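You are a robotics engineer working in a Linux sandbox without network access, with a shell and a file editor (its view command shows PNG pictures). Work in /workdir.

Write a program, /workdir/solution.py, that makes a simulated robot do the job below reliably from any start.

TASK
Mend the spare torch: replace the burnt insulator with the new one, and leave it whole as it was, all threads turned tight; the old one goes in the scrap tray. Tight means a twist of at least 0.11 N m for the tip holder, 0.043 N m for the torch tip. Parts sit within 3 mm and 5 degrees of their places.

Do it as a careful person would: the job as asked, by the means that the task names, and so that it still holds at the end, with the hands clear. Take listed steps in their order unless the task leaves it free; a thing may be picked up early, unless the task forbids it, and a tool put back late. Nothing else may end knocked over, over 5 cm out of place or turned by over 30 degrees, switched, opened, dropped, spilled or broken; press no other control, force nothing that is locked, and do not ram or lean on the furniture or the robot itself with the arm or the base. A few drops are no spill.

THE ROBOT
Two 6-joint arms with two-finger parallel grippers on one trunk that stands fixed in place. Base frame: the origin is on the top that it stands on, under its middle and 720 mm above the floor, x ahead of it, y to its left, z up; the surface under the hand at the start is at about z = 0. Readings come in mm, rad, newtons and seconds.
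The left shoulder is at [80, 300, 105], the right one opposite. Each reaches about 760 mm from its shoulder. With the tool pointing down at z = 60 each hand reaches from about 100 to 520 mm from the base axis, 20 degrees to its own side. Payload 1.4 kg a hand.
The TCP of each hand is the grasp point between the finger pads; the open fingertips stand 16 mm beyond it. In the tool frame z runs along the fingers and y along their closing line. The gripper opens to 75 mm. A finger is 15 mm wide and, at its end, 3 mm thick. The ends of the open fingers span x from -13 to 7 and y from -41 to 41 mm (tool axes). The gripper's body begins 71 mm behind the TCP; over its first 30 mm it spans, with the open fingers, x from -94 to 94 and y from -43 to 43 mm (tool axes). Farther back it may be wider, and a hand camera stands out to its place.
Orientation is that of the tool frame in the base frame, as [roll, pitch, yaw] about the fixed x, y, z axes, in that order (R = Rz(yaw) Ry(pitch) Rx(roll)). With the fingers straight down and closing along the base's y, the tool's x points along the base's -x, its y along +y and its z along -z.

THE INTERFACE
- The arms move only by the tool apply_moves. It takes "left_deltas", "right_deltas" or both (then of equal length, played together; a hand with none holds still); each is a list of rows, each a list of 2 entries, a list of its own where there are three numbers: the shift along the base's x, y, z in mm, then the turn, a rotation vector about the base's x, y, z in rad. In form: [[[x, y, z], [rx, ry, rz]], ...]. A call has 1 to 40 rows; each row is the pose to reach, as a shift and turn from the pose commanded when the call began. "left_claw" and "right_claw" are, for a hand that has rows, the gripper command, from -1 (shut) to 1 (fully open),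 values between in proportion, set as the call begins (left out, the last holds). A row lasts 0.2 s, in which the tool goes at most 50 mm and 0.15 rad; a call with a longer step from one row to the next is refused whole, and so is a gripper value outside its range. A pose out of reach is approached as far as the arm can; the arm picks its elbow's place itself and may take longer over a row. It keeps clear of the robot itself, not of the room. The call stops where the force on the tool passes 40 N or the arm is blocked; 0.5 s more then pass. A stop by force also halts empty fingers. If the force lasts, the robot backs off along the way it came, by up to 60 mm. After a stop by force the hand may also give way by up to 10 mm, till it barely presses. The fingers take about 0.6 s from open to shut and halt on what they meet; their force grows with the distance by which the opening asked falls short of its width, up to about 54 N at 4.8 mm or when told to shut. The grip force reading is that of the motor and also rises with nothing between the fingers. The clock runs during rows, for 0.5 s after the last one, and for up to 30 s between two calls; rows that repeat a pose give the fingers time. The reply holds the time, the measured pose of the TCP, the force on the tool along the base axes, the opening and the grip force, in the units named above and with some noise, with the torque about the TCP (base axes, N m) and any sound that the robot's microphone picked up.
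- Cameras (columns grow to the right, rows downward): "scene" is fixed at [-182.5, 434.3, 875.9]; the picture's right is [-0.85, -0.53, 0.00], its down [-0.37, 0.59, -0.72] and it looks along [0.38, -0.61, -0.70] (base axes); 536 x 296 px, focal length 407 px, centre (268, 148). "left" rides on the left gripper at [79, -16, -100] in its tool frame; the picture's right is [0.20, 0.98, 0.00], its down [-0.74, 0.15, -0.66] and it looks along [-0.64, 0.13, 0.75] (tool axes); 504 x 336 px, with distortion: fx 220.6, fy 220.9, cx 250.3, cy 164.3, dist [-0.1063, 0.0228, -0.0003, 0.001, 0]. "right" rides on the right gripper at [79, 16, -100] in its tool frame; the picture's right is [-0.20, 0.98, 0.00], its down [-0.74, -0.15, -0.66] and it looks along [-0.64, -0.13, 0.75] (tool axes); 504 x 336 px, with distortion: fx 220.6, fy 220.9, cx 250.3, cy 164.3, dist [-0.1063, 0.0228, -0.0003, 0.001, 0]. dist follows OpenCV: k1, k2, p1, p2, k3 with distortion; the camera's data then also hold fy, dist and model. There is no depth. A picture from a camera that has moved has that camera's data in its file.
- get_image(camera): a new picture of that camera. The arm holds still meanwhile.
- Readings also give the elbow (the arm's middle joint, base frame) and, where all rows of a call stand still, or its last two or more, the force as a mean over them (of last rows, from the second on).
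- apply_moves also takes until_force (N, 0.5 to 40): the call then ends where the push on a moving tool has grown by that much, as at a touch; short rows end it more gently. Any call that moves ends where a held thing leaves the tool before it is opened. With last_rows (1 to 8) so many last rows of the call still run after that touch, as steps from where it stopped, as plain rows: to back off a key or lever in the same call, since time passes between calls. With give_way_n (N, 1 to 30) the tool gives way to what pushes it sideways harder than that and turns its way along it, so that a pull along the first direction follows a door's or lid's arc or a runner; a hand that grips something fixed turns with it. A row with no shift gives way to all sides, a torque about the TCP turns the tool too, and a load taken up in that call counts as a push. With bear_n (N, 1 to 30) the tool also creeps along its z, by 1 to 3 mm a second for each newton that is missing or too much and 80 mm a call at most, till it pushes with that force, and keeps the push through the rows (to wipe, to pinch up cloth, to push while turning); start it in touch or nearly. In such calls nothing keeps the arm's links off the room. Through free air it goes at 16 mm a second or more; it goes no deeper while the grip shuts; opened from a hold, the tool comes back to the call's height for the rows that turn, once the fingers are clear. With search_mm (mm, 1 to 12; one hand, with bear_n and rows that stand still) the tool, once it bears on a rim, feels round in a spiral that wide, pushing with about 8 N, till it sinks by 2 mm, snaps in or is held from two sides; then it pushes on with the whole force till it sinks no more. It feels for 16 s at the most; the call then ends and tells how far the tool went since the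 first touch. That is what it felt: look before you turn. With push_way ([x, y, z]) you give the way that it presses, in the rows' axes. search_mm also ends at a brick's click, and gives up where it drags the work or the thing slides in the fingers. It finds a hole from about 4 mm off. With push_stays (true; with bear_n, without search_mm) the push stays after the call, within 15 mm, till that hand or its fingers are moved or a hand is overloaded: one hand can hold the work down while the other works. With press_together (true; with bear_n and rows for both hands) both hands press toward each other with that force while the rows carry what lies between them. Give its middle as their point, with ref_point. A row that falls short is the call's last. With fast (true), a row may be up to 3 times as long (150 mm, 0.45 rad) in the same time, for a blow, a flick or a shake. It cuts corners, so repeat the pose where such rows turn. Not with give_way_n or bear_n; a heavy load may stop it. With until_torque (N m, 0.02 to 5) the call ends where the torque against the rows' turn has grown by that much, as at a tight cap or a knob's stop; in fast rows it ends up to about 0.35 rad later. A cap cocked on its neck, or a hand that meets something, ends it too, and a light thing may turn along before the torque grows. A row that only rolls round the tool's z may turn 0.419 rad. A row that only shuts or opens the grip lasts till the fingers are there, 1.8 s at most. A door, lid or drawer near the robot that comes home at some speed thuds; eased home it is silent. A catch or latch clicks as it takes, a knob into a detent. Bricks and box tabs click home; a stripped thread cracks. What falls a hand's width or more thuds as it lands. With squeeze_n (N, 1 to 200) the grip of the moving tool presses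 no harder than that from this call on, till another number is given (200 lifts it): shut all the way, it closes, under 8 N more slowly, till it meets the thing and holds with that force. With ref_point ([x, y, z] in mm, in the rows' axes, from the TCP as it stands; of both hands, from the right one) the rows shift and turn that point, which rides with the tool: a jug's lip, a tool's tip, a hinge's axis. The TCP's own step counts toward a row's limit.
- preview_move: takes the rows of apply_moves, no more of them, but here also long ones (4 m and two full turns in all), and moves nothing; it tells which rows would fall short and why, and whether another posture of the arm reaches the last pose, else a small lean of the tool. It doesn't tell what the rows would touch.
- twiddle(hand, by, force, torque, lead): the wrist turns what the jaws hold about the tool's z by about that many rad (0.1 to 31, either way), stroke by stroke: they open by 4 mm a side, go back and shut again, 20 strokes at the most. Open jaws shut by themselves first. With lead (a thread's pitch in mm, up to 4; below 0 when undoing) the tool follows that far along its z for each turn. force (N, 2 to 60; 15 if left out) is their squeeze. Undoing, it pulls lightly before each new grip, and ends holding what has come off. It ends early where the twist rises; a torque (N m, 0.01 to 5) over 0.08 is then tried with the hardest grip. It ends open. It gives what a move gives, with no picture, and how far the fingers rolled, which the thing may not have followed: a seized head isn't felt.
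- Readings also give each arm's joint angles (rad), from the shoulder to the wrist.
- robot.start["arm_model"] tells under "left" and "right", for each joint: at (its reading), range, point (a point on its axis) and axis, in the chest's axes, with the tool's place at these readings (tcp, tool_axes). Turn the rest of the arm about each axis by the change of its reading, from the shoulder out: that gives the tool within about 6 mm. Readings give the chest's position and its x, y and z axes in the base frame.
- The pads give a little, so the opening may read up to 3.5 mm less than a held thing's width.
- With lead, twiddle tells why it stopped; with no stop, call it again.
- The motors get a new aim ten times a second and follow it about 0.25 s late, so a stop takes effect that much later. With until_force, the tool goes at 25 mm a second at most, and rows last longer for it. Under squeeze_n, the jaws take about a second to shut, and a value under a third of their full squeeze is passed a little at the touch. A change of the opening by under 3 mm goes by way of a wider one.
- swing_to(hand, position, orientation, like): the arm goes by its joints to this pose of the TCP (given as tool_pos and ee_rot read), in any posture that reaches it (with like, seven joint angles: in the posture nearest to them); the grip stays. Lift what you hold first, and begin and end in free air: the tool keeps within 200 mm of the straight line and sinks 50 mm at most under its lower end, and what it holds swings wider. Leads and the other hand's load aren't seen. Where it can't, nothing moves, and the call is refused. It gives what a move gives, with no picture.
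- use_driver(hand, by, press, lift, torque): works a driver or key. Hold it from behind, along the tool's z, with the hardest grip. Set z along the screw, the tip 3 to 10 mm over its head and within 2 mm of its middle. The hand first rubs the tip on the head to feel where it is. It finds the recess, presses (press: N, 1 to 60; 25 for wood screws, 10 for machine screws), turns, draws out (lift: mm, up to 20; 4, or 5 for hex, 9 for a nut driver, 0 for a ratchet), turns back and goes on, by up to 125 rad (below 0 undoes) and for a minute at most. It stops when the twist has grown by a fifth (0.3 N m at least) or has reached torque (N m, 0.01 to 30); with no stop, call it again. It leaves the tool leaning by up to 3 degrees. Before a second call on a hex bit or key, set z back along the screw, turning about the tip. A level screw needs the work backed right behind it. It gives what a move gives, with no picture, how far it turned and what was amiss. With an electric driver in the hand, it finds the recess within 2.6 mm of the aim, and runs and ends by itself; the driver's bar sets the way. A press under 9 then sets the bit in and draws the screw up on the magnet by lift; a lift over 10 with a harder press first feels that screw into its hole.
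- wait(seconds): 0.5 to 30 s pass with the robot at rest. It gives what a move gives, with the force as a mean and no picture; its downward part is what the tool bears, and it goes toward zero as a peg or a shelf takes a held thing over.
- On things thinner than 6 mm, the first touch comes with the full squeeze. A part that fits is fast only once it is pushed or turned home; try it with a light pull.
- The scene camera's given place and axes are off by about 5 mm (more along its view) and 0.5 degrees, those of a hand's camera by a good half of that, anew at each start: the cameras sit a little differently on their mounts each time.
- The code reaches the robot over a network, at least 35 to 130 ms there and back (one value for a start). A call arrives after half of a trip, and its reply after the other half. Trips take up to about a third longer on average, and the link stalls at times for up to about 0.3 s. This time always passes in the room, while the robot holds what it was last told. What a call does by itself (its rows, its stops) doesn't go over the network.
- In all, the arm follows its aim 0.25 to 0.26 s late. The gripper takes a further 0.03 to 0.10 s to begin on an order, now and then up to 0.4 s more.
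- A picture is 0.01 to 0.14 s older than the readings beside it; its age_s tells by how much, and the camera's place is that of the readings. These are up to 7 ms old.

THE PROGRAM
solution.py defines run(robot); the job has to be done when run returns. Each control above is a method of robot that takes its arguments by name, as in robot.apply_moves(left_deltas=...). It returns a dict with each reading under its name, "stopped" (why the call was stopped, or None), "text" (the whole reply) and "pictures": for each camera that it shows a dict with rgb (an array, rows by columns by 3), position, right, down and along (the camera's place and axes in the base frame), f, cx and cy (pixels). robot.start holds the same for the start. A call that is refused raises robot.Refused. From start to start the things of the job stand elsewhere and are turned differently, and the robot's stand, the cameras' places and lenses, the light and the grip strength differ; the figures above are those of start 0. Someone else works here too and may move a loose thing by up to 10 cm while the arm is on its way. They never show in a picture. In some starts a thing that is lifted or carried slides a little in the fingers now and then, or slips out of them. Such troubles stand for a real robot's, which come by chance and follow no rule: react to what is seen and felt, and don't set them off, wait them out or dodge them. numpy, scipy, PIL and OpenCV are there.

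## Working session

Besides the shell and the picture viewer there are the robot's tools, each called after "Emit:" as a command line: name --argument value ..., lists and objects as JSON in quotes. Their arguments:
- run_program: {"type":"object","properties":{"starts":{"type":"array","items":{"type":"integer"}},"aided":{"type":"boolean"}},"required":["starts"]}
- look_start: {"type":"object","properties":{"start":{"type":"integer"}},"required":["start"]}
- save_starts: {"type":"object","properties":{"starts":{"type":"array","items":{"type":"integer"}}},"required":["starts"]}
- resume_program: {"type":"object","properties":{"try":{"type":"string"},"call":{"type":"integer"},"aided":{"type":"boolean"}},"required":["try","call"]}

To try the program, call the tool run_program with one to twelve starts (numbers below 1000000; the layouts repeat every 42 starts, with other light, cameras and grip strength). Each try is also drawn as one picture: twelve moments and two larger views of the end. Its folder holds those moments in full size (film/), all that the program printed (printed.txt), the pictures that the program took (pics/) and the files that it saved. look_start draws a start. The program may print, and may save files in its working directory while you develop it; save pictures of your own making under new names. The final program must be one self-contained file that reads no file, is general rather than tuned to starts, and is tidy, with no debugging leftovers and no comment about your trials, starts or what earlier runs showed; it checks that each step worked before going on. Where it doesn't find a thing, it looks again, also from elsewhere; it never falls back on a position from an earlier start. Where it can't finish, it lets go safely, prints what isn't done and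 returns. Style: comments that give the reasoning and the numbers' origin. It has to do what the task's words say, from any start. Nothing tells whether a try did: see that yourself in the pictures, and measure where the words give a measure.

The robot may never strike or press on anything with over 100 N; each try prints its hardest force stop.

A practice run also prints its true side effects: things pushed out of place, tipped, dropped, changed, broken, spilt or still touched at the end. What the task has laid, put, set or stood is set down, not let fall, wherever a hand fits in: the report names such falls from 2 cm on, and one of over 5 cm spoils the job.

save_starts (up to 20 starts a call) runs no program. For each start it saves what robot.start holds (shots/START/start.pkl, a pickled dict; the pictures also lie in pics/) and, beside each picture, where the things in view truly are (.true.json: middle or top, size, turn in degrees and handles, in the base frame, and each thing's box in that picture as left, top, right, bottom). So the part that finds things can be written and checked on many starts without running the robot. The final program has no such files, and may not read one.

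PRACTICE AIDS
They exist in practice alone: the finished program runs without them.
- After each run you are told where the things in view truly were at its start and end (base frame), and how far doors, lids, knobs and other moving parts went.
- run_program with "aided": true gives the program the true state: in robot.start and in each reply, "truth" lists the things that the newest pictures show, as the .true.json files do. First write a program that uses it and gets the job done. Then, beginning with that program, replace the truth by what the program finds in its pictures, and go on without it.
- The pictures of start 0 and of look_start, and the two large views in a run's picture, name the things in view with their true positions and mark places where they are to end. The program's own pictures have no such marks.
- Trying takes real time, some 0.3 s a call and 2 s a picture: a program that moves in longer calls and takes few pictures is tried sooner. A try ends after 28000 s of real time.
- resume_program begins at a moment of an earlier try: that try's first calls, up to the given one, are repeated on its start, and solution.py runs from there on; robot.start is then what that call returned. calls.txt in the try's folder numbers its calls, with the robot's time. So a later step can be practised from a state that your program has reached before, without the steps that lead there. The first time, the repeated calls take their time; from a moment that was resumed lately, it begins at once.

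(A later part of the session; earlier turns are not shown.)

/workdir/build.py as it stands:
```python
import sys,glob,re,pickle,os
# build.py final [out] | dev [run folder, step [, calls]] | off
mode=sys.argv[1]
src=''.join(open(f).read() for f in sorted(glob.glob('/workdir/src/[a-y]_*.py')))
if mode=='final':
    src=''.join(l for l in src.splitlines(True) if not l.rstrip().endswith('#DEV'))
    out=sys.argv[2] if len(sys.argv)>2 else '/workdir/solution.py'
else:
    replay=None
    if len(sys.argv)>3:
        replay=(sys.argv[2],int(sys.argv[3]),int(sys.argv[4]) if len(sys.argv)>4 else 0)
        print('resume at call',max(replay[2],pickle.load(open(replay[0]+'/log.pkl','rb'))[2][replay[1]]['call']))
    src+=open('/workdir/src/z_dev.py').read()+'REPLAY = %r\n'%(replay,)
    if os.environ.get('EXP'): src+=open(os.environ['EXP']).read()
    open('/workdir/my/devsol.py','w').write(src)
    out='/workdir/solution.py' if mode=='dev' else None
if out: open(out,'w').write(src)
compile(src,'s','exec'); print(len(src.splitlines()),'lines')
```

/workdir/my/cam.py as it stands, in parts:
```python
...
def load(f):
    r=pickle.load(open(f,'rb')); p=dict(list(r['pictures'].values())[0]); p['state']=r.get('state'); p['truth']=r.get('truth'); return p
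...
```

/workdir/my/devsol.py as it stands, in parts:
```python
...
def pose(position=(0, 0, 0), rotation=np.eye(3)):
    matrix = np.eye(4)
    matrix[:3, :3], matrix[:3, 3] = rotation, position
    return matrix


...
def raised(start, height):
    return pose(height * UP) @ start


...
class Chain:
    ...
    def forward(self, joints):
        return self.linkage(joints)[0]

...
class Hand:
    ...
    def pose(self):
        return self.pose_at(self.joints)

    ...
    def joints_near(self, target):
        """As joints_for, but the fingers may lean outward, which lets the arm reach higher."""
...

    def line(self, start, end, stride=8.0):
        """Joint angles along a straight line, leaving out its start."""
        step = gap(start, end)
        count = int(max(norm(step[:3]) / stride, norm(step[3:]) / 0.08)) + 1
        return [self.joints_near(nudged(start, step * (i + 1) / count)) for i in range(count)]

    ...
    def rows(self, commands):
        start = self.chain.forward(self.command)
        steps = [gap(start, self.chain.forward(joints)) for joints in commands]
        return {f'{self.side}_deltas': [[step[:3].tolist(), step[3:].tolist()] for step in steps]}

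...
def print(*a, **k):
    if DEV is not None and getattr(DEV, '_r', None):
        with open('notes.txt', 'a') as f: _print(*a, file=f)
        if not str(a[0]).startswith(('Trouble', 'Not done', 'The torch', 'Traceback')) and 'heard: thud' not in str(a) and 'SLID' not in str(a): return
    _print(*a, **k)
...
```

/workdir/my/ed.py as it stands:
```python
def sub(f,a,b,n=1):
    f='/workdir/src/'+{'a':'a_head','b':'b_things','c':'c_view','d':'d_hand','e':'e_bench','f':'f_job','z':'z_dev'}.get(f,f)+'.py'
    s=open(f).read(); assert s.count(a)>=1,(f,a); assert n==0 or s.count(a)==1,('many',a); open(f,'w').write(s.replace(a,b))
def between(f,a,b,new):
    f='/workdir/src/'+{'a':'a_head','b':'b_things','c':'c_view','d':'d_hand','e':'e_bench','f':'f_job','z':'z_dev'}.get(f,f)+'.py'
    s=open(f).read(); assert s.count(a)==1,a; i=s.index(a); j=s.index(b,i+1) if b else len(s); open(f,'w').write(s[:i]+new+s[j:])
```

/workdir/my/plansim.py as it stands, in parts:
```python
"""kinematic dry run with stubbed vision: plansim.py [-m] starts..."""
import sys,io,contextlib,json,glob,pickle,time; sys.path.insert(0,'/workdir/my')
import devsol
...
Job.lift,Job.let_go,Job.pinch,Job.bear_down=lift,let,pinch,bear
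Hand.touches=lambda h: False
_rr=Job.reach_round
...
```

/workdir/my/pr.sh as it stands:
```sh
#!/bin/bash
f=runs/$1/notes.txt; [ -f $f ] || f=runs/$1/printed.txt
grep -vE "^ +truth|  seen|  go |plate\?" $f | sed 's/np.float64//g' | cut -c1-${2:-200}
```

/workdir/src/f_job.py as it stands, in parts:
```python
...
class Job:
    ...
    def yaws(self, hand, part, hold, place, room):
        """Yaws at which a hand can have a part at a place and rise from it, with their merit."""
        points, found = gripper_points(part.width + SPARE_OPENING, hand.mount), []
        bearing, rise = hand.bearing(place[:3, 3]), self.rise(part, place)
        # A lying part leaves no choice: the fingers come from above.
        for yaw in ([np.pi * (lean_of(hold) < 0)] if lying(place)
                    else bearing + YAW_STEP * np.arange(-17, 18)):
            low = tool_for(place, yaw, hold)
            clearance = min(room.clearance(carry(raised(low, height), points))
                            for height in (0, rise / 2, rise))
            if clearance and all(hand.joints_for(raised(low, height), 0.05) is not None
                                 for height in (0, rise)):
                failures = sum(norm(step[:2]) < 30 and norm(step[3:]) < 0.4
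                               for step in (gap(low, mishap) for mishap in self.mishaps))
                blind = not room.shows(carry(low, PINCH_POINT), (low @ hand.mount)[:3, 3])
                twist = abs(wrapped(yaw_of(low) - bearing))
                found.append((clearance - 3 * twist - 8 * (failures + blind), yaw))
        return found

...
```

```bash
cd /workdir && ls -t exp | head -3; f=$(ls -t exp/*.py | head -1); cat $f; head -c 2500 runs/036_start74/printed.txt; python - <<'EOF'
import pickle
s,log,_=pickle.load(open('/workdir/runs/036_start74/log.pkl','rb'))
seen=set()
import re
for n,k,r in log:
    if n=='preview_move':
        t=re.sub(r'[\d.]+','#',r['text'])
        if t not in seen: seen.add(t); print({a:b for a,b in r.items() if a!='pictures'})
EOF
```

```text
probe2.py
probe.py
e5.py

def _run(robot):
    job = Job(robot); out = []; rng = np.random.default_rng(0); ring = job.new
    for job.hand in job.hands[::-1]: job.stow()
    def ik(h, target):
        b = h.bearing(target[:3, 3])
        j = h.chain.inverse(target, np.array([h.inward * b, 0.4, 1.3, 1.2, np.pi / 2, h.inward * wrapped(b - yaw_of(target))]))
        return j if j is not None and ((j > h.chain.low + .04) & (j < h.chain.high - .04)).all() else None
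    for h in job.hands:
        job.hand = h; h.open_to(37); job.lookout(0.3); n = 0
        todo = [(np.array([77., -15, 0]), y, l) for y in np.arange(-3.14, 3.14, .2) for l in (-.5, -.35, -.2, 0, .2, .4, .6)]
        for _ in range(700):
            a = rng.uniform(-1.5, .6) * h.inward; r = rng.uniform(68, 125)
            todo.append((np.array([r * np.cos(a), r * np.sin(a), rng.choice([0, 0, 40, 110])]), rng.uniform(-3.14, 3.14), rng.uniform(-.5, .7)))
        for p, yaw, lean in todo:
            t = tool_for(pose(p), yaw, holding(ring, lean)); j = ik(h, t)
            if j is None: continue
            far = ik(h, pose([110, 0, 30]) @ t)
            if far is None: continue
            rep = robot.preview_move(**h.rows([far, j]))
            out.append((h.side, p, yaw, lean, j, rep['text']))
        job.lookout(-0.6)
    print('Trouble', len(out))
    pickle.dump(out, open('probe.pkl', 'wb'))
Trouble 939
{'stopped': None, 'text': "right hand would fall short: row 2 (row 2: the arm would meet the robot's body; short by 95.0 mm and 0.0 rad; no clear posture reaches the last pose from here)", 'right hand would fall short': "row 2 (row 2: the arm would meet the robot's body; short by 95.0 mm and 0.0 rad; no clear posture reaches the last pose from here)", 'truth': [{'name': 'new insulator', 'centre': [77.0, -15.0, 6.0], 'size': [21.0, 21.0, 12.0], 'yaw': -49.0, 'tilt': 0, 'foot_top_z': [0.0, 12.0]}, {'name': 'torch nozzle', 'centre': [215.0, -55.0, 94.0], 'size': [29.0, 29.0, 88.0], 'yaw': -90.0, 'tilt': 0, 'foot_top_z': [50.0, 138.0]}, {'name': 'scrap tray', 'top': [195.0, 103.0, 4.0], 'size': [104.0, 84.0], 'yaw': -97.0}, {'name': 'scrap tray', 'centre': [195.0, 103.0, 14.0], 'size': [110.0, 90.0, 28.0], 'yaw': -97.0, 'tilt': 0, 'foot_top_z': [0.0, 28.0]}, {'name': 'leaflet',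 'centre': [556.0, -146.0, 133.0], 'size': [420.0, 193.0, 265.0], 'yaw': -93.0, 'tilt': 0, 'foot_top_z': [0.0, 265.0]}]}
{'stopped': None, 'text': "right hand would fall short: row 2 (row 2: the arm would meet the robot's body; short by 52.0 mm and 0.0 rad; no clear posture reaches the last pose from here; it does with the tool turned by [0.0, 0.524, 0.0] rad about the base axes)", 'right hand would fall short': "row 2 (row 2: the arm would meet the robot's body; short by 52.0 mm and 0.0 rad; no clear posture reaches the last pose from here; it does with the tool turned by [0.0, 0.524, 0.0] rad about the base axes)", 'truth': [{'name': 'new insulator', 'centre': [77.0, -15.0, 6.0], 'size': [21.0, 21.0, 12.0], 'yaw': -49.0, 'tilt': 0, 'foot_top_z': [0.0, 12.0]}, {'name': 'torch nozzle', 'centre': [215.0, -55.0, 94.0], 'size': [29.0, 29.0, 88.0], 'yaw': -90.0, 'tilt': 0, 'foot_top_z': [50.0, 138.0]}, {'name': 'scrap tray', 'top': [195.0, 103.0, 4.0], 'size': [104.0, 84.0], 'yaw': -97.0}, {'name': 'scrap tray', 'centre': [195.0, 103.0, 14.0], 'size': [110.0, 90.0, 28.0], 'yaw': -97.0, 'tilt': 0, 'foot_top_z': [0.0, 28.0]}, {'name': 'leaflet', 'centre': [556.0, -146.0, 133.0], 'size': [420.0, 193.0, 265.0], 'yaw': -93.0, 'tilt': 0, 'foot_top_z': [0.0, 265.0]}]}
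{'stopped': None, 'text': 'every row is in reach', 'every row is in reach': '', 'truth': [{'name': 'new insulator', 'centre': [77.0, -15.0, 6.0], 'size': [21.0, 21.0, 12.0], 'yaw': -49.0, 'tilt': 0, 'foot_top_z': [0.0, 12.0]}, {'name': 'torch nozzle', 'centre': [215.0, -55.0, 94.0], 'size': [29.0, 29.0, 88.0], 'yaw': -90.0, 'tilt': 0, 'foot_top_z': [50.0, 138.0]}, {'name': 'scrap tray', 'top': [195.0, 103.0, 4.0], 'size': [104.0, 84.0], 'yaw': -97.0}, {'name': 'scrap tray', 'centre': [195.0, 103.0, 14.0], 'size': [110.0, 90.0, 28.0], 'yaw': -97.0, 'tilt': 0, 'foot_top_z': [0.0, 28.0]}, {'name': 'leaflet', 'centre': [556.0, -146.0, 133.0], 'size': [420.0, 193.0, 265.0], 'yaw': -93.0, 'tilt': 0, 'foot_top_z': [0.0, 265.0]}]}
{'stopped': None, 'text': "right hand would fall short: row 2 (row 2: the arm would meet the robot's body; short by 13.0 mm and 0.0 rad; another posture of the arm reaches the last pose)", 'right hand would fall short': "row 2 (row 2: the arm would meet the robot's body; short by 13.0 mm and 0.0 rad; another posture of the arm reaches the last pose)", 'truth': [{'name': 'new insulator', 'centre': [77.0, -15.0, 6.0], 'size': [21.0, 21.0, 12.0], 'yaw': -49.0, 'tilt': 0, 'foot_top_z': [0.0, 12.0]}, {'name': 'torch nozzle', 'centre': [215.0, -55.0, 94.0], 'size': [29.0, 29.0, 88.0], 'yaw': -90.0, 'tilt': 0, 'foot_top_z': [50.0, 138.0]}, {'name': 'scrap tray', 'top': [195.0, 103.0, 4.0], 'size': [104.0, 84.0], 'yaw': -97.0}, {'name': 'scrap tray', 'centre': [195.0, 103.0, 14.0], 'size': [110.0, 90.0, 28.0], 'yaw': -97.0, 'tilt': 0, 'foot_top_z': [0.0, 28.0]}, {'name': 'leaflet', 'centre': [556.0, -146.0, 133.0], 'size': [420.0, 193.0, 265.0], 'yaw': -93.0, 'tilt': 0, 'foot_top_z': [0.0, 265.0]}]}
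{'stopped': None, 'text': "right hand would fall short: row 2 (row 2: the arm would meet the robot's body; short by 46.0 mm and 0.0 rad; no clear posture reaches the last pose from here; it does with the tool turned by [-0.227, 0.087, -0.105] rad about the base axes)", 'right hand would fall short': "row 2 (row 2: the arm would meet the robot's body; short by 46.0 mm and 0.0 rad; no clear posture reaches the last pose from here; it does with the tool turned by [-0.227, 0.087, -0.105] rad about the base axes)", 'truth': [{'name': 'new insulator', 'centre': [77.0, -15.0, 6.0], 'size': [21.0, 21.0, 12.0], 'yaw': -49.0, 'tilt': 0, 'foot_top_z': [0.0, 12.0]}, {'name': 'torch nozzle', 'centre': [215.0, -55.0, 94.0], 'size': [29.0, 29.0, 88.0], 'yaw': -90.0, 'tilt': 0, 'foot_top_z': [50.0, 138.0]}, {'name': 'scrap tray', 'top': [195.0, 103.0, 4.0], 'size': [104.0, 84.0], 'yaw': -97.0}, {'name': 'scrap tray', 'centre': [195.0, 103.0, 14.0], 'size': [110.0, 90.0, 28.0], 'yaw': -97.0, 'tilt': 0, 'foot_top_z': [0.0, 28.0]}, {'name': 'leaflet', 'centre': [556.0, -146.0, 133.0], 'size': [420.0, 193.0, 265.0], 'yaw': -93.0, 'tilt': 0, 'foot_top_z': [0.0, 265.0]}]}
{'stopped': None, 'text': "right hand would fall short: row 2 (row 2: the arm would meet the robot's body; short by 27.0 mm and 0.0 rad; no clear posture reaches the last pose from here; it does with the tool turned by [-0.262, 0.035, 0.0] rad about the base axes)", 'right hand would fall short': "row 2 (row 2: the arm would meet the robot's body; short by 27.0 mm and 0.0 rad; no clear posture reaches the last pose from here; it does with the tool turned by [-0.262, 0.035, 0.0] rad about the base axes)", 'truth': [{'name': 'new insulator', 'centre': [77.0, -15.0, 6.0], 'size': [21.0, 21.0, 12.0], 'yaw': -49.0, 'tilt': 0, 'foot_top_z':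 [0.0, 12.0]}, {'name': 'torch nozzle', 'centre': [215.0, -55.0, 94.0], 'size': [29.0, 29.0, 88.0], 'yaw': -90.0, 'tilt': 0, 'foot_top_z': [50.0, 138.0]}, {'name': 'scrap tray', 'top': [195.0, 103.0, 4.0], 'size': [104.0, 84.0], 'yaw': -97.0}, {'name': 'scrap tray', 'centre': [195.0, 103.0, 14.0], 'size': [110.0, 90.0, 28.0], 'yaw': -97.0, 'tilt': 0, 'foot_top_z': [0.0, 28.0]}, {'name': 'leaflet', 'centre': [556.0, -146.0, 133.0], 'size': [420.0, 193.0, 265.0], 'yaw': -93.0, 'tilt': 0, 'foot_top_z': [0.0, 265.0]}]}
{'stopped': None, 'text': "right hand would fall short: row 2 (row 2: the arm would meet the robot's body; short by 8.0 mm and 0.0 rad; no clear posture reaches the last pose from here; it does with the tool turned by [0.035, 0.244, -0.087] rad about the base axes)", 'right hand would fall short': "row 2 (row 2: the arm would meet the robot's body; short by 8.0 mm and 0.0 rad; no clear posture reaches the last pose from here; it does with the tool turned by [0.035, 0.244, -0.087] rad about the base axes)", 'truth': [{'name': 'new insulator', 'centre': [77.0, -15.0, 6.0], 'size': [21.0, 21.0, 12.0], 'yaw': -49.0, 'tilt': 0, 'foot_top_z': [0.0, 12.0]}, {'name': 'torch nozzle', 'centre': [215.0, -55.0, 94.0], 'size': [29.0, 29.0, 88.0], 'yaw': -90.0, 'tilt': 0, 'foot_top_z': [50.0, 138.0]}, {'name': 'scrap tray', 'top': [195.0, 103.0, 4.0], 'size': [104.0, 84.0], 'yaw': -97.0}, {'name': 'scrap tray', 'centre': [195.0, 103.0, 14.0], 'size': [110.0, 90.0, 28.0], 'yaw': -97.0, 'tilt': 0, 'foot_top_z': [0.0, 28.0]}, {'name': 'leaflet', 'centre': [556.0, -146.0, 133.0], 'size': [420.0, 193.0, 265.0], 'yaw': -93.0, 'tilt': 0, 'foot_top_z': [0.0, 265.0]}]}
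{'stopped': None, 'text': "right hand would fall short: row 2 (row 2: the arm would meet the robot's body; short by 5.0 mm and 0.0 rad; no clear posture reaches the last pose from here; it does with the tool turned by [0.227, -0.07, -0.105] rad about the base axes)", 'right hand would fall short': "row 2 (row 2: the arm would meet the robot's body; short by 5.0 mm and 0.0 rad; no clear posture reaches the last pose from here; it does with the tool turned by [0.227, -0.07, -0.105] rad about the base axes)", 'truth': [{'name': 'new insulator', 'centre': [77.0, -15.0, 6.0], 'size': [21.0, 21.0, 12.0], 'yaw': -49.0, 'tilt': 0, 'foot_top_z': [0.0, 12.0]}, {'name': 'torch nozzle', 'centre': [215.0, -55.0, 94.0], 'size': [29.0, 29.0, 88.0], 'yaw': -90.0, 'tilt': 0, 'foot_top_z': [50.0, 138.0]}, {'name': 'scrap tray', 'top': [195.0, 103.0, 4.0], 'size': [104.0, 84.0], 'yaw': -97.0}, {'name': 'scrap tray', 'centre': [195.0, 103.0, 14.0], 'size': [110.0, 90.0, 28.0], 'yaw': -97.0, 'tilt': 0, 'foot_top_z': [0.0, 28.0]}, {'name': 'leaflet', 'centre': [556.0, -146.0, 133.0], 'size': [420.0, 193.0, 265.0], 'yaw': -93.0, 'tilt': 0, 'foot_top_z': [0.0, 265.0]}]}
{'stopped': None, 'text': "right hand would fall short: row 2 (row 2: the arm would meet the robot's body; short by 75.0 mm and 0.0 rad; no clear posture reaches the last pose from here; it does with the tool turned by [-0.14, -0.209, -0.087] rad about the base axes)", 'right hand would fall short': "row 2 (row 2: the arm would meet the robot's body; short by 75.0 mm and 0.0 rad; no clear posture reaches the last pose from here; it does with the tool turned by [-0.14, -0.209, -0.087] rad about the base axes)", 'truth': [{'name': 'new insulator', 'centre': [77.0, -15.0, 6.0], 'size': [21.0, 21.0, 12.0], 'yaw': -49.0, 'tilt': 0, 'foot_top_z':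 [0.0, 12.0]}, {'name': 'torch nozzle', 'centre': [215.0, -55.0, 94.0], 'size': [29.0, 29.0, 88.0], 'yaw': -90.0, 'tilt': 0, 'foot_top_z': [50.0, 138.0]}, {'name': 'scrap tray', 'top': [195.0, 103.0, 4.0], 'size': [104.0, 84.0], 'yaw': -97.0}, {'name': 'scrap tray', 'centre': [195.0, 103.0, 14.0], 'size': [110.0, 90.0, 28.0], 'yaw': -97.0, 'tilt': 0, 'foot_top_z': [0.0, 28.0]}, {'name': 'leaflet', 'centre': [556.0, -146.0, 133.0], 'size': [420.0, 193.0, 265.0], 'yaw': -93.0, 'tilt': 0, 'foot_top_z': [0.0, 265.0]}]}
{'stopped': None, 'text': "right hand would fall short: row 2 (row 2: the arm would meet the robot's body; short by 47.0 mm and 0.0 rad; no clear posture reaches the last pose from here; it does with the tool turned by [0.244, -0.087, 0.052] rad about the base axes)", 'right hand would fall short': "row 2 (row 2: the arm would meet the robot's body; short by 47.0 mm and 0.0 rad; no clear posture reaches the last pose from here; it does with the tool turned by [0.244, -0.087, 0.052] rad about the base axes)", 'truth': [{'name': 'new insulator', 'centre': [77.0, -15.0, 6.0], 'size': [21.0, 21.0, 12.0], 'yaw': -49.0, 'tilt': 0, 'foot_top_z': [0.0, 12.0]}, {'name': 'torch nozzle', 'centre': [215.0, -55.0, 94.0], 'size': [29.0, 29.0, 88.0], 'yaw': -90.0, 'tilt': 0, 'foot_top_z': [50.0, 138.0]}, {'name': 'scrap tray', 'top': [195.0, 103.0, 4.0], 'size': [104.0, 84.0], 'yaw': -97.0}, {'name': 'scrap tray', 'centre': [195.0, 103.0, 14.0], 'size': [110.0, 90.0, 28.0], 'yaw': -97.0, 'tilt': 0, 'foot_top_z': [0.0, 28.0]}, {'name': 'leaflet', 'centre': [556.0, -146.0, 133.0], 'size': [420.0, 193.0, 265.0], 'yaw': -93.0, 'tilt': 0, 'foot_top_z': [0.0, 265.0]}]}
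{'stopped': None, 'text': "right hand would fall short: row 1, 2 (row 1: the arm would meet the robot's body; short by 14.0 mm and 0.175 rad; another posture of the arm reaches the last pose)", 'right hand would fall short': "row 1, 2 (row 1: the arm would meet the robot's body; short by 14.0 mm and 0.175 rad; another posture of the arm reaches the last pose)", 'truth': [{'name': 'new insulator', 'centre': [77.0, -15.0, 6.0], 'size': [21.0, 21.0, 12.0], 'yaw': -49.0, 'tilt': 0, 'foot_top_z': [0.0, 12.0]}, {'name': 'torch nozzle', 'centre': [215.0, -55.0, 94.0], 'size': [29.0, 29.0, 88.0], 'yaw': -90.0, 'tilt': 0, 'foot_top_z': [50.0, 138.0]}, {'name': 'scrap tray', 'top': [195.0, 103.0, 4.0], 'size': [104.0, 84.0], 'yaw': -97.0}, {'name': 'scrap tray', 'centre': [195.0, 103.0, 14.0], 'size': [110.0, 90.0, 28.0], 'yaw': -97.0, 'tilt': 0, 'foot_top_z': [0.0, 28.0]}, {'name': 'leaflet', 'centre': [556.0, -146.0, 133.0], 'size': [420.0, 193.0, 265.0], 'yaw': -93.0, 'tilt': 0, 'foot_top_z': [0.0, 265.0]}]}
{'stopped': None, 'text': "right hand would fall short: row 1, 2 (row 1: the arm would meet the robot's body; short by 23.0 mm and 0.035 rad; no clear posture reaches the last pose from here; it does with the tool turned by [-0.332, 0.332, -0.227] rad about the base axes)", 'right hand would fall short': "row 1, 2 (row 1: the arm would meet the robot's body; short by 23.0 mm and 0.035 rad; no clear posture reaches the last pose from here; it does with the tool turned by [-0.332, 0.332, -0.227] rad about the base axes)", 'truth': [{'name': 'new insulator', 'centre': [77.0, -15.0, 6.0], 'size': [21.0, 21.0, 12.0], 'yaw': -49.0, 'tilt': 0, 'foot_top_z': [0.0, 12.0]}, {'name': 'torch nozzle', 'centre': [215.0, -55.0, 94.0], 'size': [29.0, 29.0, 88.0], 'yaw': -90.0, 'tilt': 0, 'foot_top_z':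 [50.0, 138.0]}, {'name': 'scrap tray', 'top': [195.0, 103.0, 4.0], 'size': [104.0, 84.0], 'yaw': -97.0}, {'name': 'scrap tray', 'centre': [195.0, 103.0, 14.0], 'size': [110.0, 90.0, 28.0], 'yaw': -97.0, 'tilt': 0, 'foot_top_z': [0.0, 28.0]}, {'name': 'leaflet', 'centre': [556.0, -146.0, 133.0], 'size': [420.0, 193.0, 265.0], 'yaw': -93.0, 'tilt': 0, 'foot_top_z': [0.0, 265.0]}]}
{'stopped': None, 'text': 'right hand would fall short: row 1, 2 (row 1: joint 6 at its end (1 is at the shoulder); short by 98.0 mm and 1.414 rad; another posture of the arm reaches the last pose)', 'right hand would fall short': 'row 1, 2 (row 1: joint 6 at its end (1 is at the shoulder); short by 98.0 mm and 1.414 rad; another posture of the arm reaches the last pose)', 'truth': [{'name': 'new insulator', 'centre': [77.0, -15.0, 6.0], 'size': [21.0, 21.0, 12.0], 'yaw': -49.0, 'tilt': 0, 'foot_top_z': [0.0, 12.0]}, {'name': 'torch nozzle', 'centre': [215.0, -55.0, 94.0], 'size': [29.0, 29.0, 88.0], 'yaw': -90.0, 'tilt': 0, 'foot_top_z': [50.0, 138.0]}, {'name': 'scrap tray', 'top': [195.0, 103.0, 4.0], 'size': [104.0, 84.0], 'yaw': -97.0}, {'name': 'scrap tray', 'centre': [195.0, 103.0, 14.0], 'size': [110.0, 90.0, 28.0], 'yaw': -97.0, 'tilt': 0, 'foot_top_z': [0.0, 28.0]}, {'name': 'leaflet', 'centre': [556.0, -146.0, 133.0], 'size': [420.0, 193.0, 265.0], 'yaw': -93.0, 'tilt': 0, 'foot_top_z': [0.0, 265.0]}]}
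{'stopped': None, 'text': "left hand would fall short: row 2 (row 2: the arm would meet the robot's body; short by 95.0 mm and 0.0 rad; no clear posture reaches the last pose from here)", 'left hand would fall short': "row 2 (row 2: the arm would meet the robot's body; short by 95.0 mm and 0.0 rad; no clear posture reaches the last pose from here)", 'truth': [{'name': 'new insulator', 'centre': [77.0, -15.0, 6.0], 'size': [21.0, 21.0, 12.0], 'yaw': -49.0, 'tilt': 0, 'foot_top_z': [0.0, 12.0]}, {'name': 'torch nozzle', 'centre': [215.0, -55.0, 94.0], 'size': [29.0, 29.0, 88.0], 'yaw': -90.0, 'tilt': 0, 'foot_top_z': [50.0, 138.0]}, {'name': 'scrap tray', 'top': [195.0, 103.0, 4.0], 'size': [104.0, 84.0], 'yaw': -97.0}, {'name': 'scrap tray', 'centre': [195.0, 103.0, 14.0], 'size': [110.0, 90.0, 28.0], 'yaw': -97.0, 'tilt': 0, 'foot_top_z': [0.0, 28.0]}, {'name': 'leaflet', 'centre': [556.0, -146.0, 133.0], 'size': [420.0, 193.0, 265.0], 'yaw': -93.0, 'tilt': 0, 'foot_top_z': [0.0, 265.0]}]}
{'stopped': None, 'text': "left hand would fall short: row 2 (row 2: the arm would meet the robot's body; short by 51.0 mm and 0.0 rad; no clear posture reaches the last pose from here; it does with the tool turned by [0.0, 0.524, 0.0] rad about the base axes)", 'left hand would fall short': "row 2 (row 2: the arm would meet the robot's body; short by 51.0 mm and 0.0 rad; no clear posture reaches the last pose from here; it does with the tool turned by [0.0, 0.524, 0.0] rad about the base axes)", 'truth': [{'name': 'new insulator', 'centre': [77.0, -15.0, 6.0], 'size': [21.0, 21.0, 12.0], 'yaw': -49.0, 'tilt': 0, 'foot_top_z': [0.0, 12.0]}, {'name': 'torch nozzle', 'centre': [215.0, -55.0, 94.0], 'size': [29.0, 29.0, 88.0], 'yaw': -90.0, 'tilt': 0, 'foot_top_z': [50.0, 138.0]}, {'name':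 'scrap tray', 'top': [195.0, 103.0, 4.0], 'size': [104.0, 84.0], 'yaw': -97.0}, {'name': 'scrap tray', 'centre': [195.0, 103.0, 14.0], 'size': [110.0, 90.0, 28.0], 'yaw': -97.0, 'tilt': 0, 'foot_top_z': [0.0, 28.0]}, {'name': 'leaflet', 'centre': [556.0, -146.0, 133.0], 'size': [420.0, 193.0, 265.0], 'yaw': -93.0, 'tilt': 0, 'foot_top_z': [0.0, 265.0]}]}
{'stopped': None, 'text': "left hand would fall short: row 2 (row 2: the arm would meet the robot's body; short by 32.0 mm and 0.0 rad; no clear posture reaches the last pose from here; it does with the tool turned by [-0.105, 0.506, 0.0] rad about the base axes)", 'left hand would fall short': "row 2 (row 2: the arm would meet the robot's body; short by 32.0 mm and 0.0 rad; no clear posture reaches the last pose from here; it does with the tool turned by [-0.105, 0.506, 0.0] rad about the base axes)", 'truth': [{'name': 'new insulator', 'centre': [77.0, -15.0, 6.0], 'size': [21.0, 21.0, 12.0], 'yaw': -49.0, 'tilt': 0, 'foot_top_z': [0.0, 12.0]}, {'name': 'torch nozzle', 'centre': [215.0, -55.0, 94.0], 'size': [29.0, 29.0, 88.0], 'yaw': -90.0, 'tilt': 0, 'foot_top_z': [50.0, 138.0]}, {'name': 'scrap tray', 'top': [195.0, 103.0, 4.0], 'size': [104.0, 84.0], 'yaw': -97.0}, {'name': 'scrap tray', 'centre': [195.0, 103.0, 14.0], 'size': [110.0, 90.0, 28.0], 'yaw': -97.0, 'tilt': 0, 'foot_top_z': [0.0, 28.0]}, {'name': 'leaflet', 'centre': [556.0, -146.0, 133.0], 'size': [420.0, 193.0, 265.0], 'yaw': -93.0, 'tilt': 0, 'foot_top_z': [0.0, 265.0]}]}
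{'stopped': None, 'text': "left hand would fall short: row 2 (row 2: the arm would meet the robot's body; short by 7.0 mm and 0.0 rad; no clear posture reaches the last pose from here; it does with the tool turned by [0.244, 0.052, -0.105] rad about the base axes)", 'left hand would fall short': "row 2 (row 2: the arm would meet the robot's body; short by 7.0 mm and 0.0 rad; no clear posture reaches the last pose from here; it does with the tool turned by [0.244, 0.052, -0.105] rad about the base axes)", 'truth': [{'name': 'new insulator', 'centre': [77.0, -15.0, 6.0], 'size': [21.0, 21.0, 12.0], 'yaw': -49.0, 'tilt': 0, 'foot_top_z': [0.0, 12.0]}, {'name': 'torch nozzle', 'centre': [215.0, -55.0, 94.0], 'size': [29.0, 29.0, 88.0], 'yaw': -90.0, 'tilt': 0, 'foot_top_z': [50.0, 138.0]}, {'name': 'scrap tray', 'top': [195.0, 103.0, 4.0], 'size': [104.0, 84.0], 'yaw': -97.0}, {'name': 'scrap tray', 'centre': [195.0, 103.0, 14.0], 'size': [110.0, 90.0, 28.0], 'yaw': -97.0, 'tilt': 0, 'foot_top_z': [0.0, 28.0]}, {'name': 'leaflet', 'centre': [556.0, -146.0, 133.0], 'size': [420.0, 193.0, 265.0], 'yaw': -93.0, 'tilt': 0, 'foot_top_z': [0.0, 265.0]}]}
{'stopped': None, 'text': "left hand would fall short: row 2 (row 2: the arm would meet the robot's body; short by 14.0 mm and 0.0 rad; no clear posture reaches the last pose from here; it does with the tool turned by [-0.017, 0.524, -0.07] rad about the base axes)", 'left hand would fall short': "row 2 (row 2: the arm would meet the robot's body; short by 14.0 mm and 0.0 rad; no clear posture reaches the last pose from here; it does with the tool turned by [-0.017, 0.524, -0.07] rad about the base axes)", 'truth': [{'name': 'new insulator', 'centre': [77.0, -15.0, 6.0], 'size': [21.0, 21.0, 12.0], 'yaw': -49.0, 'tilt': 0, 'foot_top_z':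 [0.0, 12.0]}, {'name': 'torch nozzle', 'centre': [215.0, -55.0, 94.0], 'size': [29.0, 29.0, 88.0], 'yaw': -90.0, 'tilt': 0, 'foot_top_z': [50.0, 138.0]}, {'name': 'scrap tray', 'top': [195.0, 103.0, 4.0], 'size': [104.0, 84.0], 'yaw': -97.0}, {'name': 'scrap tray', 'centre': [195.0, 103.0, 14.0], 'size': [110.0, 90.0, 28.0], 'yaw': -97.0, 'tilt': 0, 'foot_top_z': [0.0, 28.0]}, {'name': 'leaflet', 'centre': [556.0, -146.0, 133.0], 'size': [420.0, 193.0, 265.0], 'yaw': -93.0, 'tilt': 0, 'foot_top_z': [0.0, 265.0]}]}
{'stopped': None, 'text': "left hand would fall short: row 2 (row 2: the arm would meet the robot's body; short by 58.0 mm and 0.0 rad; no clear posture reaches the last pose from here; it does with the tool turned by [0.244, -0.087, 0.052] rad about the base axes)", 'left hand would fall short': "row 2 (row 2: the arm would meet the robot's body; short by 58.0 mm and 0.0 rad; no clear posture reaches the last pose from here; it does with the tool turned by [0.244, -0.087, 0.052] rad about the base axes)", 'truth': [{'name': 'new insulator', 'centre': [77.0, -15.0, 6.0], 'size': [21.0, 21.0, 12.0], 'yaw': -49.0, 'tilt': 0, 'foot_top_z': [0.0, 12.0]}, {'name': 'torch nozzle', 'centre': [215.0, -55.0, 94.0], 'size': [29.0, 29.0, 88.0], 'yaw': -90.0, 'tilt': 0, 'foot_top_z': [50.0, 138.0]}, {'name': 'scrap tray', 'top': [195.0, 103.0, 4.0], 'size': [104.0, 84.0], 'yaw': -97.0}, {'name': 'scrap tray', 'centre': [195.0, 103.0, 14.0], 'size': [110.0, 90.0, 28.0], 'yaw': -97.0, 'tilt': 0, 'foot_top_z': [0.0, 28.0]}, {'name': 'leaflet', 'centre': [556.0, -146.0, 133.0], 'size': [420.0, 193.0, 265.0], 'yaw': -93.0, 'tilt': 0, 'foot_top_z': [0.0, 265.0]}]}
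{'stopped': None, 'text': "left hand would fall short: row 2 (row 2: the arm would meet the robot's body; short by 58.0 mm and 0.0 rad; another posture of the arm reaches the last pose)", 'left hand would fall short': "row 2 (row 2: the arm would meet the robot's body; short by 58.0 mm and 0.0 rad; another posture of the arm reaches the last pose)", 'truth': [{'name': 'new insulator', 'centre': [77.0, -15.0, 6.0], 'size': [21.0, 21.0, 12.0], 'yaw': -49.0, 'tilt': 0, 'foot_top_z': [0.0, 12.0]}, {'name': 'torch nozzle', 'centre': [215.0, -55.0, 94.0], 'size': [29.0, 29.0, 88.0], 'yaw': -90.0, 'tilt': 0, 'foot_top_z': [50.0, 138.0]}, {'name': 'scrap tray', 'top': [195.0, 103.0, 4.0], 'size': [104.0, 84.0], 'yaw': -97.0}, {'name': 'scrap tray', 'centre': [195.0, 103.0, 14.0], 'size': [110.0, 90.0, 28.0], 'yaw': -97.0, 'tilt': 0, 'foot_top_z': [0.0, 28.0]}, {'name': 'leaflet', 'centre': [556.0, -146.0, 133.0], 'size': [420.0, 193.0, 265.0], 'yaw': -93.0, 'tilt': 0, 'foot_top_z': [0.0, 265.0]}]}
{'stopped': None, 'text': "left hand would fall short: row 2 (row 2: the arm would meet the robot's body; short by 23.0 mm and 0.0 rad; no clear posture reaches the last pose from here; it does with the tool turned by [-0.244, -0.035, 0.07] rad about the base axes)", 'left hand would fall short': "row 2 (row 2: the arm would meet the robot's body; short by 23.0 mm and 0.0 rad; no clear posture reaches the last pose from here; it does with the tool turned by [-0.244, -0.035, 0.07] rad about the base axes)", 'truth': [{'name': 'new insulator', 'centre': [77.0, -15.0, 6.0], 'size': [21.0, 21.0, 12.0], 'yaw': -49.0, 'tilt': 0, 'foot_top_z': [0.0, 12.0]}, {'name': 'torch nozzle', 'centre': [215.0, -55.0, 94.0], 'size': [29.0, 29.0, 88.0], 'yaw': -90.0, 'tilt': 0, 'foot_top_z': [50.0, 138.0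]}, {'name': 'scrap tray', 'top': [195.0, 103.0, 4.0], 'size': [104.0, 84.0], 'yaw': -97.0}, {'name': 'scrap tray', 'centre': [195.0, 103.0, 14.0], 'size': [110.0, 90.0, 28.0], 'yaw': -97.0, 'tilt': 0, 'foot_top_z': [0.0, 28.0]}, {'name': 'leaflet', 'centre': [556.0, -146.0, 133.0], 'size': [420.0, 193.0, 265.0], 'yaw': -93.0, 'tilt': 0, 'foot_top_z': [0.0, 265.0]}]}
{'stopped': None, 'text': "left hand would fall short: row 2 (row 2: the arm would meet the robot's body; short by 35.0 mm and 0.0 rad; no clear posture reaches the last pose from here; it does with the tool turned by [-0.489, -0.14, -0.14] rad about the base axes)", 'left hand would fall short': "row 2 (row 2: the arm would meet the robot's body; short by 35.0 mm and 0.0 rad; no clear posture reaches the last pose from here; it does with the tool turned by [-0.489, -0.14, -0.14] rad about the base axes)", 'truth': [{'name': 'new insulator', 'centre': [77.0, -15.0, 6.0], 'size': [21.0, 21.0, 12.0], 'yaw': -49.0, 'tilt': 0, 'foot_top_z': [0.0, 12.0]}, {'name': 'torch nozzle', 'centre': [215.0, -55.0, 94.0], 'size': [29.0, 29.0, 88.0], 'yaw': -90.0, 'tilt': 0, 'foot_top_z': [50.0, 138.0]}, {'name': 'scrap tray', 'top': [195.0, 103.0, 4.0], 'size': [104.0, 84.0], 'yaw': -97.0}, {'name': 'scrap tray', 'centre': [195.0, 103.0, 14.0], 'size': [110.0, 90.0, 28.0], 'yaw': -97.0, 'tilt': 0, 'foot_top_z': [0.0, 28.0]}, {'name': 'leaflet', 'centre': [556.0, -146.0, 133.0], 'size': [420.0, 193.0, 265.0], 'yaw': -93.0, 'tilt': 0, 'foot_top_z': [0.0, 265.0]}]}
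{'stopped': None, 'text': "left hand would fall short: row 1, 2 (row 1: the arm would meet the robot's body; short by 87.0 mm and 0.489 rad; another posture of the arm reaches the last pose)", 'left hand would fall short': "row 1, 2 (row 1: the arm would meet the robot's body; short by 87.0 mm and 0.489 rad; another posture of the arm reaches the last pose)", 'truth': [{'name': 'new insulator', 'centre': [77.0, -15.0, 6.0], 'size': [21.0, 21.0, 12.0], 'yaw': -49.0, 'tilt': 0, 'foot_top_z': [0.0, 12.0]}, {'name': 'torch nozzle', 'centre': [215.0, -55.0, 94.0], 'size': [29.0, 29.0, 88.0], 'yaw': -90.0, 'tilt': 0, 'foot_top_z': [50.0, 138.0]}, {'name': 'scrap tray', 'top': [195.0, 103.0, 4.0], 'size': [104.0, 84.0], 'yaw': -97.0}, {'name': 'scrap tray', 'centre': [195.0, 103.0, 14.0], 'size': [110.0, 90.0, 28.0], 'yaw': -97.0, 'tilt': 0, 'foot_top_z': [0.0, 28.0]}, {'name': 'leaflet', 'centre': [556.0, -146.0, 133.0], 'size': [420.0, 193.0, 265.0], 'yaw': -93.0, 'tilt': 0, 'foot_top_z': [0.0, 265.0]}]}
{'stopped': None, 'text': 'left hand would fall short: row 1, 2 (row 1: joint 6 at its end (1 is at the shoulder); short by 85.0 mm and 1.326 rad; another posture of the arm reaches the last pose)', 'left hand would fall short': 'row 1, 2 (row 1: joint 6 at its end (1 is at the shoulder); short by 85.0 mm and 1.326 rad; another posture of the arm reaches the last pose)', 'truth': [{'name': 'new insulator', 'centre': [77.0, -15.0, 6.0], 'size': [21.0, 21.0, 12.0], 'yaw': -49.0, 'tilt': 0, 'foot_top_z': [0.0, 12.0]}, {'name': 'torch nozzle', 'centre': [215.0, -55.0, 94.0], 'size': [29.0, 29.0, 88.0], 'yaw': -90.0, 'tilt': 0, 'foot_top_z': [50.0, 138.0]}, {'name': 'scrap tray', 'top': [195.0, 103.0, 4.0], 'size': [104.0, 84.0], 'yaw': -97.0}, {'name': 'scrap tray', 'centre': [195.0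, 103.0, 14.0], 'size': [110.0, 90.0, 28.0], 'yaw': -97.0, 'tilt': 0, 'foot_top_z': [0.0, 28.0]}, {'name': 'leaflet', 'centre': [556.0, -146.0, 133.0], 'size': [420.0, 193.0, 265.0], 'yaw': -93.0, 'tilt': 0, 'foot_top_z': [0.0, 265.0]}]}
```

```bash
cd /workdir && cat > /tmp/e6.py <<'EOF'
import sys; sys.path.insert(0,'/workdir/my')
from ed import *
sub('d','''    def line(self, start, end, stride=8.0):''','''    def may_go(self, target):
        """Close to the trunk, ask the robot: it keeps clear of itself, but goes by its readings."""
        joints = self.joints_near(target)
        if norm(self.chain.forward(joints)[:2, 3]) > 95:
            return True
        ahead = self.joints_near(pose([100, 0, 60]) @ target)
        path = [*np.linspace(self.command, ahead, 10), joints]
        return 'fall short' not in self.robot.preview_move(**self.rows(path))['text']

    def line(self, start, end, stride=8.0):''')
sub('f','''                                 for height in (0, rise)):
                failures''','''                                 for height in (0, rise)) and hand.may_go(raised(low, -8)):
                failures''')
EOF
python /tmp/e6.py; sed -i "s/^Hand.touches=lambda h: False/Hand.touches=lambda h: False\nHand.may_go=lambda h,t: True/" my/plansim.py;  python build.py dev runs/035_start74 5
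```

```text
resume at call 142
1972 lines
```

Emit:
resume_program --try "035_start74" --call 142 --aided true

```text
start 74: the program ran to its end; ended at 858 s after 311 calls; force stops 0; side effects: none; picture: runs/038_start74/film.png
truly, at the start (base frame, mm): new insulator middle [77.0, -15.0, 6.0], turned -49.0 degrees; torch nozzle middle [215.0, -55.0, 94.0], turned -90.0 degrees; scrap tray top [195.0, 103.0, 4.0], turned -97.0 degrees; leaflet middle [556.0, -146.0, 133.0], turned -93.0 degrees; scrap tray middle [195.0, 103.0, 14.0], turned -97.0 degrees
truly, at the end (base frame, mm): new insulator middle [215.0, -55.0, 68.0], turned 154.0 degrees; gas diffuser middle [215.0, -55.0, 83.0], turned -75.0 degrees; tip holder middle [215.0, -55.0, 103.0], turned 85.0 degrees; torch tip middle [215.0, -55.0, 123.0], turned 85.0 degrees; torch nozzle middle [215.0, -55.0, 94.0], turned -90.0 degrees; burnt insulator middle [197.0, 106.0, 10.0], turned -75.0 degrees; scrap tray top [195.0, 103.0, 4.0], turned -97.0 degrees; scrap tray middle [195.0, 103.0, 14.0], turned -97.0 degrees; leaflet middle [556.0, -146.0, 133.0], turned -93.0 degrees
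Trouble in fitting the new insulator: the right hand was stopped (out of reach).
Trouble in fitting the new insulator: the left hand cannot reach [179. -12.  72.].
Trouble in fitting the new insulator: the left hand cannot reach [178. -11.  72.].
The torch is mended.
```

```bash
cd /workdir && my/pr.sh 038_start74 260 | grep -v "trunk?\|match" | sed -n '1,/PUT ON/p' | head -70
```

```text
[ 142] STEP 5 fitting the new insulator cpu 0.52
[ 144] plan new insulator None
[ 157] plan new insulator ('right', (0.4), 'lean', (-0.2), 'swing', (-2.08))
[ 157] TAKE new insulator
[ 158] travel [-138.12   32.54   58.  ] clear 9 at 126.61 126.61 33
[ 160]   STOPPED ["right hand out of reach, approached as far as the arm can: row 5 (row 5: the arm would meet the robot's body; short by 4.0 mm and 0.0 rad)"]
Trouble in fitting the new insulator: the right hand was stopped (out of reach).
[ 163] travel [ -98.82 -122.16  160.  ] clear 9 at 126.17 160.00 42
[ 179] plan new insulator None
Trouble in fitting the new insulator: the left hand cannot reach [179. -12.  72.].
[ 195] travel [ -92.3  -124.87  160.  ] clear 15 at 184.73 160.00 3
[ 210] plan new insulator None
Trouble in fitting the new insulator: the left hand cannot reach [178. -11.  72.].
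[ 224] travel [ -92.51 -124.78  160.  ] clear 15 at 187.86 160.00 3
[ 240] plan new insulator ('left', (-14.5), 'lean', (0.0), 'swing', (1.82))
[ 240] TAKE new insulator
[ 240] travel [ -91.91 -125.04  160.  ] clear 15 at 188.92 160.00 3
[ 245] mount [  81.92  -18.91 -100.06] 0.61 112
[ 247] mount [ 81.84 -18.91 -99.94] 0.88 112
[ 259] travel [-49.53 109.3  140.  ] clear 15 at 188.90 140.00 10
[ 261] travel [-16.51  36.43 140.  ] clear 15 at 134.49 140.00 9
[ 264] travel [-141.54   26.34   58.  ] clear 9 at 136.89 113.00 30
[ 270]   lowered [-0.82  0.83  0.77] [1.3, 1.1, 5.5] [-0.04, -0.06, 0.03]
[ 270]   floor 0.00 -> 0.77
[ 273]   off by [ 0.   -0.02 -1.06 -0.16  0.06 -0.01]
[ 275]   shut 20.10 22.30
[ 277]   held new insulator [-1.03  0.71 -0.5 ] 0.99 91 | slid [-1.88  1.33 -2.76] 0.98 91 opening 20.10
[ 277] PUT ON new insulator
```

```bash
cd /workdir && cat > /tmp/e6.py <<'EOF'
import sys; sys.path.insert(0,'/workdir/my')
from ed import *
between('d','    def may_go(self','    def line(self','''    def may_go(self, target):
        """Close to the trunk, ask the robot: it keeps clear of itself, but goes by its readings.

        The way asked for swings in from ahead and on by 7 mm, for the corrections still to come.
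        """
        joints, swing = self.joints_near(target), np.eye(6)[0]
        if norm(self.chain.forward(joints)[:2, 3]) > 95:
            return True
        path = [*np.linspace(self.command, joints - 0.4 * swing, 10), joints + 0.025 * swing]
        return 'fall short' not in self.robot.preview_move(**self.rows(path))['text']

''')
sub('f','hand.may_go(raised(low, -8))','hand.may_go(low)')
EOF
python /tmp/e6.py;  python build.py dev
```

```text
1974 lines
```

Emit:
run_program --starts '[116,121,115,108,100,105,113,93]' --aided true

```text
start 116: the program ran to its end; ended at 1002 s after 498 calls; force stops 0; side effects: none; picture: runs/039_start116/film.png
truly, at the start (base frame, mm): torch nozzle middle [215.0, -55.0, 94.0], turned -90.0 degrees; scrap tray top [195.0, 103.0, 4.0], turned -97.0 degrees; leaflet middle [556.0, -146.0, 133.0], turned -93.0 degrees; scrap tray middle [195.0, 103.0, 14.0], turned -97.0 degrees
truly, at the end (base frame, mm): new insulator middle [215.0, -55.0, 68.0], turned 161.0 degrees; gas diffuser middle [215.0, -55.0, 83.0], turned -33.0 degrees; tip holder middle [215.0, -55.0, 103.0], turned 100.0 degrees; torch tip middle [215.0, -55.0, 123.0], turned 100.0 degrees; torch nozzle middle [216.0, -55.0, 94.0], turned -119.0 degrees; burnt insulator middle [196.0, 106.0, 10.0], turned -69.0 degrees; scrap tray top [195.0, 103.0, 4.0], turned -97.0 degrees; scrap tray middle [195.0, 103.0, 14.0], turned -97.0 degrees; leaflet middle [556.0, -146.0, 133.0], turned -93.0 degrees
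Trouble in fitting the new insulator: the right hand was stopped (out of reach).
Trouble in fitting the new insulator: the new insulator is not where it was.
[ 394]   SLID
Trouble in fitting the nozzle: the right hand has no way to put the nozzle down.
Trouble in fitting the nozzle: the right hand was stopped (stopped in row 8 (right hand): the held thing left the tool; the commanded pose is now the measured one).
Trouble in fitting the nozzle: the right hand was stopped (stopped in row 8 (right hand): the held thing left the tool; the commanded pose is now the measured one).
The torch is mended.

start 121: the program ran to its end; ended at 682 s after 326 calls; force stops 0; side effects: none; picture: runs/039_start121/film.png
truly, at the start (base frame, mm): new insulator middle [289.0, 83.0, 6.0], turned -167.0 degrees; torch nozzle middle [215.0, -55.0, 94.0], turned -90.0 degrees; leaflet middle [440.0, -195.0, 133.0], turned -97.0 degrees; scrap tray middle [270.0, 185.0, 14.0], turned -90.0 degrees
truly, at the end (base frame, mm): torch nozzle middle [215.0, -56.0, 94.0], turned -89.0 degrees; scrap tray middle [270.0, 185.0, 14.0], turned -90.0 degrees; leaflet middle [440.0, -195.0, 133.0], turned -97.0 degrees
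[ 135]   SLID
The torch is mended.

start 115: the program ran to its end; ended at 876 s after 411 calls; force stops 0; side effects: none; picture: runs/039_start115/film.png
truly, at the start (base frame, mm): new insulator middle [222.0, 218.0, 6.0], turned -120.0 degrees; torch nozzle middle [165.0, -5.0, 94.0], turned -90.0 degrees; scrap tray top [245.0, 111.0, 4.0], turned -101.0 degrees; scrap tray middle [245.0, 111.0, 14.0], turned -101.0 degrees; leaflet middle [427.0, 24.0, 133.0], turned -86.0 degrees
truly, at the end (base frame, mm): new insulator middle [165.0, -5.0, 68.0], turned -101.0 degrees; torch nozzle middle [165.0, -6.0, 94.0], turned -88.0 degrees; burnt insulator middle [246.0, 115.0, 10.0], turned -154.0 degrees; scrap tray top [245.0, 111.0, 4.0], turned -101.0 degrees; scrap tray middle [245.0, 111.0, 14.0], turned -101.0 degrees; leaflet middle [427.0, 24.0, 133.0], turned -86.0 degrees
[ 161]   SLID
Trouble in fitting the new insulator: the new insulator is not where it was.
[ 390]   SLID
The torch is mended.

start 108: the program ran to its end; ended at 665 s after 326 calls; force stops 0; side effects: none; picture: runs/039_start108/film.png
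truly, at the start (base frame, mm): new insulator middle [109.0, -70.0, 6.0], turned -106.0 degrees; torch nozzle middle [215.0, -55.0, 94.0], turned -90.0 degrees; scrap tray middle [270.0, 185.0, 14.0], turned -90.0 degrees; leaflet middle [568.0, -72.0, 133.0], turned -82.0 degrees
truly, at the end (base frame, mm): torch tip middle [215.0, -55.0, 123.0], turned -79.0 degrees; torch nozzle middle [215.0, -55.0, 94.0], turned -90.0 degrees; scrap tray middle [270.0, 185.0, 14.0], turned -90.0 degrees; leaflet middle [568.0, -72.0, 133.0], turned -82.0 degrees
[ 145]   SLID
The torch is mended.

start 100: the program ran to its end; ended at 750 s after 374 calls; force stops 0; side effects: none; picture: runs/039_start100/film.png
truly, at the start (base frame, mm): new insulator middle [231.0, 15.0, 6.0], turned -43.0 degrees; torch nozzle middle [165.0, -155.0, 94.0], turned -90.0 degrees; scrap tray top [124.0, 61.0, 4.0], turned 104.0 degrees; leaflet middle [474.0, -191.0, 133.0], turned -83.0 degrees; scrap tray middle [124.0, 61.0, 14.0], turned 104.0 degrees
truly, at the end (base frame, mm): torch tip middle [165.0, -155.0, 123.0], turned 7.0 degrees; torch nozzle middle [164.0, -155.0, 94.0], turned -112.0 degrees; burnt insulator middle [128.0, 66.0, 10.0], turned -49.0 degrees; scrap tray top [124.0, 61.0, 4.0], turned 104.0 degrees; scrap tray middle [124.0, 61.0, 14.0], turned 104.0 degrees; leaflet middle [474.0, -191.0, 133.0], turned -83.0 degrees
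[ 301]   SLID
Trouble in fitting the nozzle: the right hand has no way to put the nozzle down.
Trouble in fitting the nozzle: the nozzle is not where it was.
The torch is mended.

start 105: the program ran to its end; ended at 1218 s after 578 calls; force stops 0; side effects: none; picture: runs/039_start105/film.png
truly, at the start (base frame, mm): new insulator middle [82.0, 114.0, 6.0], turned 82.0 degrees; torch nozzle middle [165.0, -55.0, 94.0], turned -90.0 degrees; scrap tray top [196.0, 128.0, 4.0], turned -147.0 degrees; scrap tray middle [196.0, 128.0, 14.0], turned -147.0 degrees; leaflet middle [418.0, -25.0, 133.0], turned -92.0 degrees
truly, at the end (base frame, mm): new insulator middle [165.0, -55.0, 68.0], turned 138.0 degrees; gas diffuser middle [165.0, -55.0, 83.0], turned -90.0 degrees; tip holder middle [165.0, -55.0, 103.0], turned -102.0 degrees; torch tip middle [165.0, -55.0, 123.0], turned -102.0 degrees; torch nozzle middle [165.0, -55.0, 94.0], turned 36.0 degrees; burnt insulator middle [202.0, 127.0, 10.0], turned -41.0 degrees; scrap tray top [196.0, 128.0, 4.0], turned -147.0 degrees; scrap tray middle [196.0, 128.0, 14.0], turned -147.0 degrees; leaflet middle [418.0, -25.0, 133.0], turned -92.0 degrees
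[ 125]   SLID
Trouble in screwing the tip holder tight: the right hand cannot reach [165. -53. 114.].
[ 236]   SLID
Trouble in screwing the tip holder tight: the right hand cannot reach [166. -53. 117.].
Trouble in screwing the tip holder tight: the right hand cannot reach [165. -53. 114.].
[ 319]   SLID
[ 332] ['heard: thud']
Trouble in screwing the tip holder tight: the fingers did not get hold of the tip holder.
Trouble in screwing the tip holder tight: the tip holder is not where it was.
The torch is mended.

start 113: the program ran to its end; ended at 978 s after 557 calls; force stops 0; side effects: none; picture: runs/039_start113/film.png
truly, at the start (base frame, mm): new insulator middle [90.0, 67.0, 6.0], turned -65.0 degrees; torch nozzle middle [115.0, -55.0, 94.0], turned -90.0 degrees; scrap tray top [189.0, 40.0, 4.0], turned -23.0 degrees; leaflet middle [413.0, -139.0, 133.0], turned -80.0 degrees; scrap tray middle [189.0, 40.0, 14.0], turned -23.0 degrees
truly, at the end (base frame, mm): torch nozzle middle [115.0, -55.0, 94.0], turned 1.0 degrees; burnt insulator middle [189.0, 40.0, 10.0], turned -98.0 degrees; scrap tray top [189.0, 40.0, 4.0], turned -23.0 degrees; scrap tray middle [189.0, 40.0, 14.0], turned -23.0 degrees; leaflet middle [413.0, -139.0, 133.0], turned -80.0 degrees
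Trouble in screwing the tip holder tight: the tip holder slipped out of the fingers.
The torch is mended.

start 93: the program ran to its end; ended at 678 s after 329 calls; force stops 1, the hardest at 40 N; side effects: none; picture: runs/039_start93/film.png
truly, at the start (base frame, mm): new insulator middle [62.0, 88.0, 6.0], turned 68.0 degrees; torch nozzle middle [165.0, -5.0, 94.0], turned -90.0 degrees; scrap tray top [228.0, 171.0, 4.0], turned 80.0 degrees; leaflet middle [516.0, -127.0, 133.0], turned -85.0 degrees; scrap tray middle [228.0, 171.0, 14.0], turned 80.0 degrees
truly, at the end (base frame, mm): torch nozzle middle [165.0, -5.0, 94.0], turned -92.0 degrees; scrap tray middle [228.0, 171.0, 14.0], turned 80.0 degrees; leaflet middle [516.0, -127.0, 133.0], turned -85.0 degrees
The torch is mended.
```

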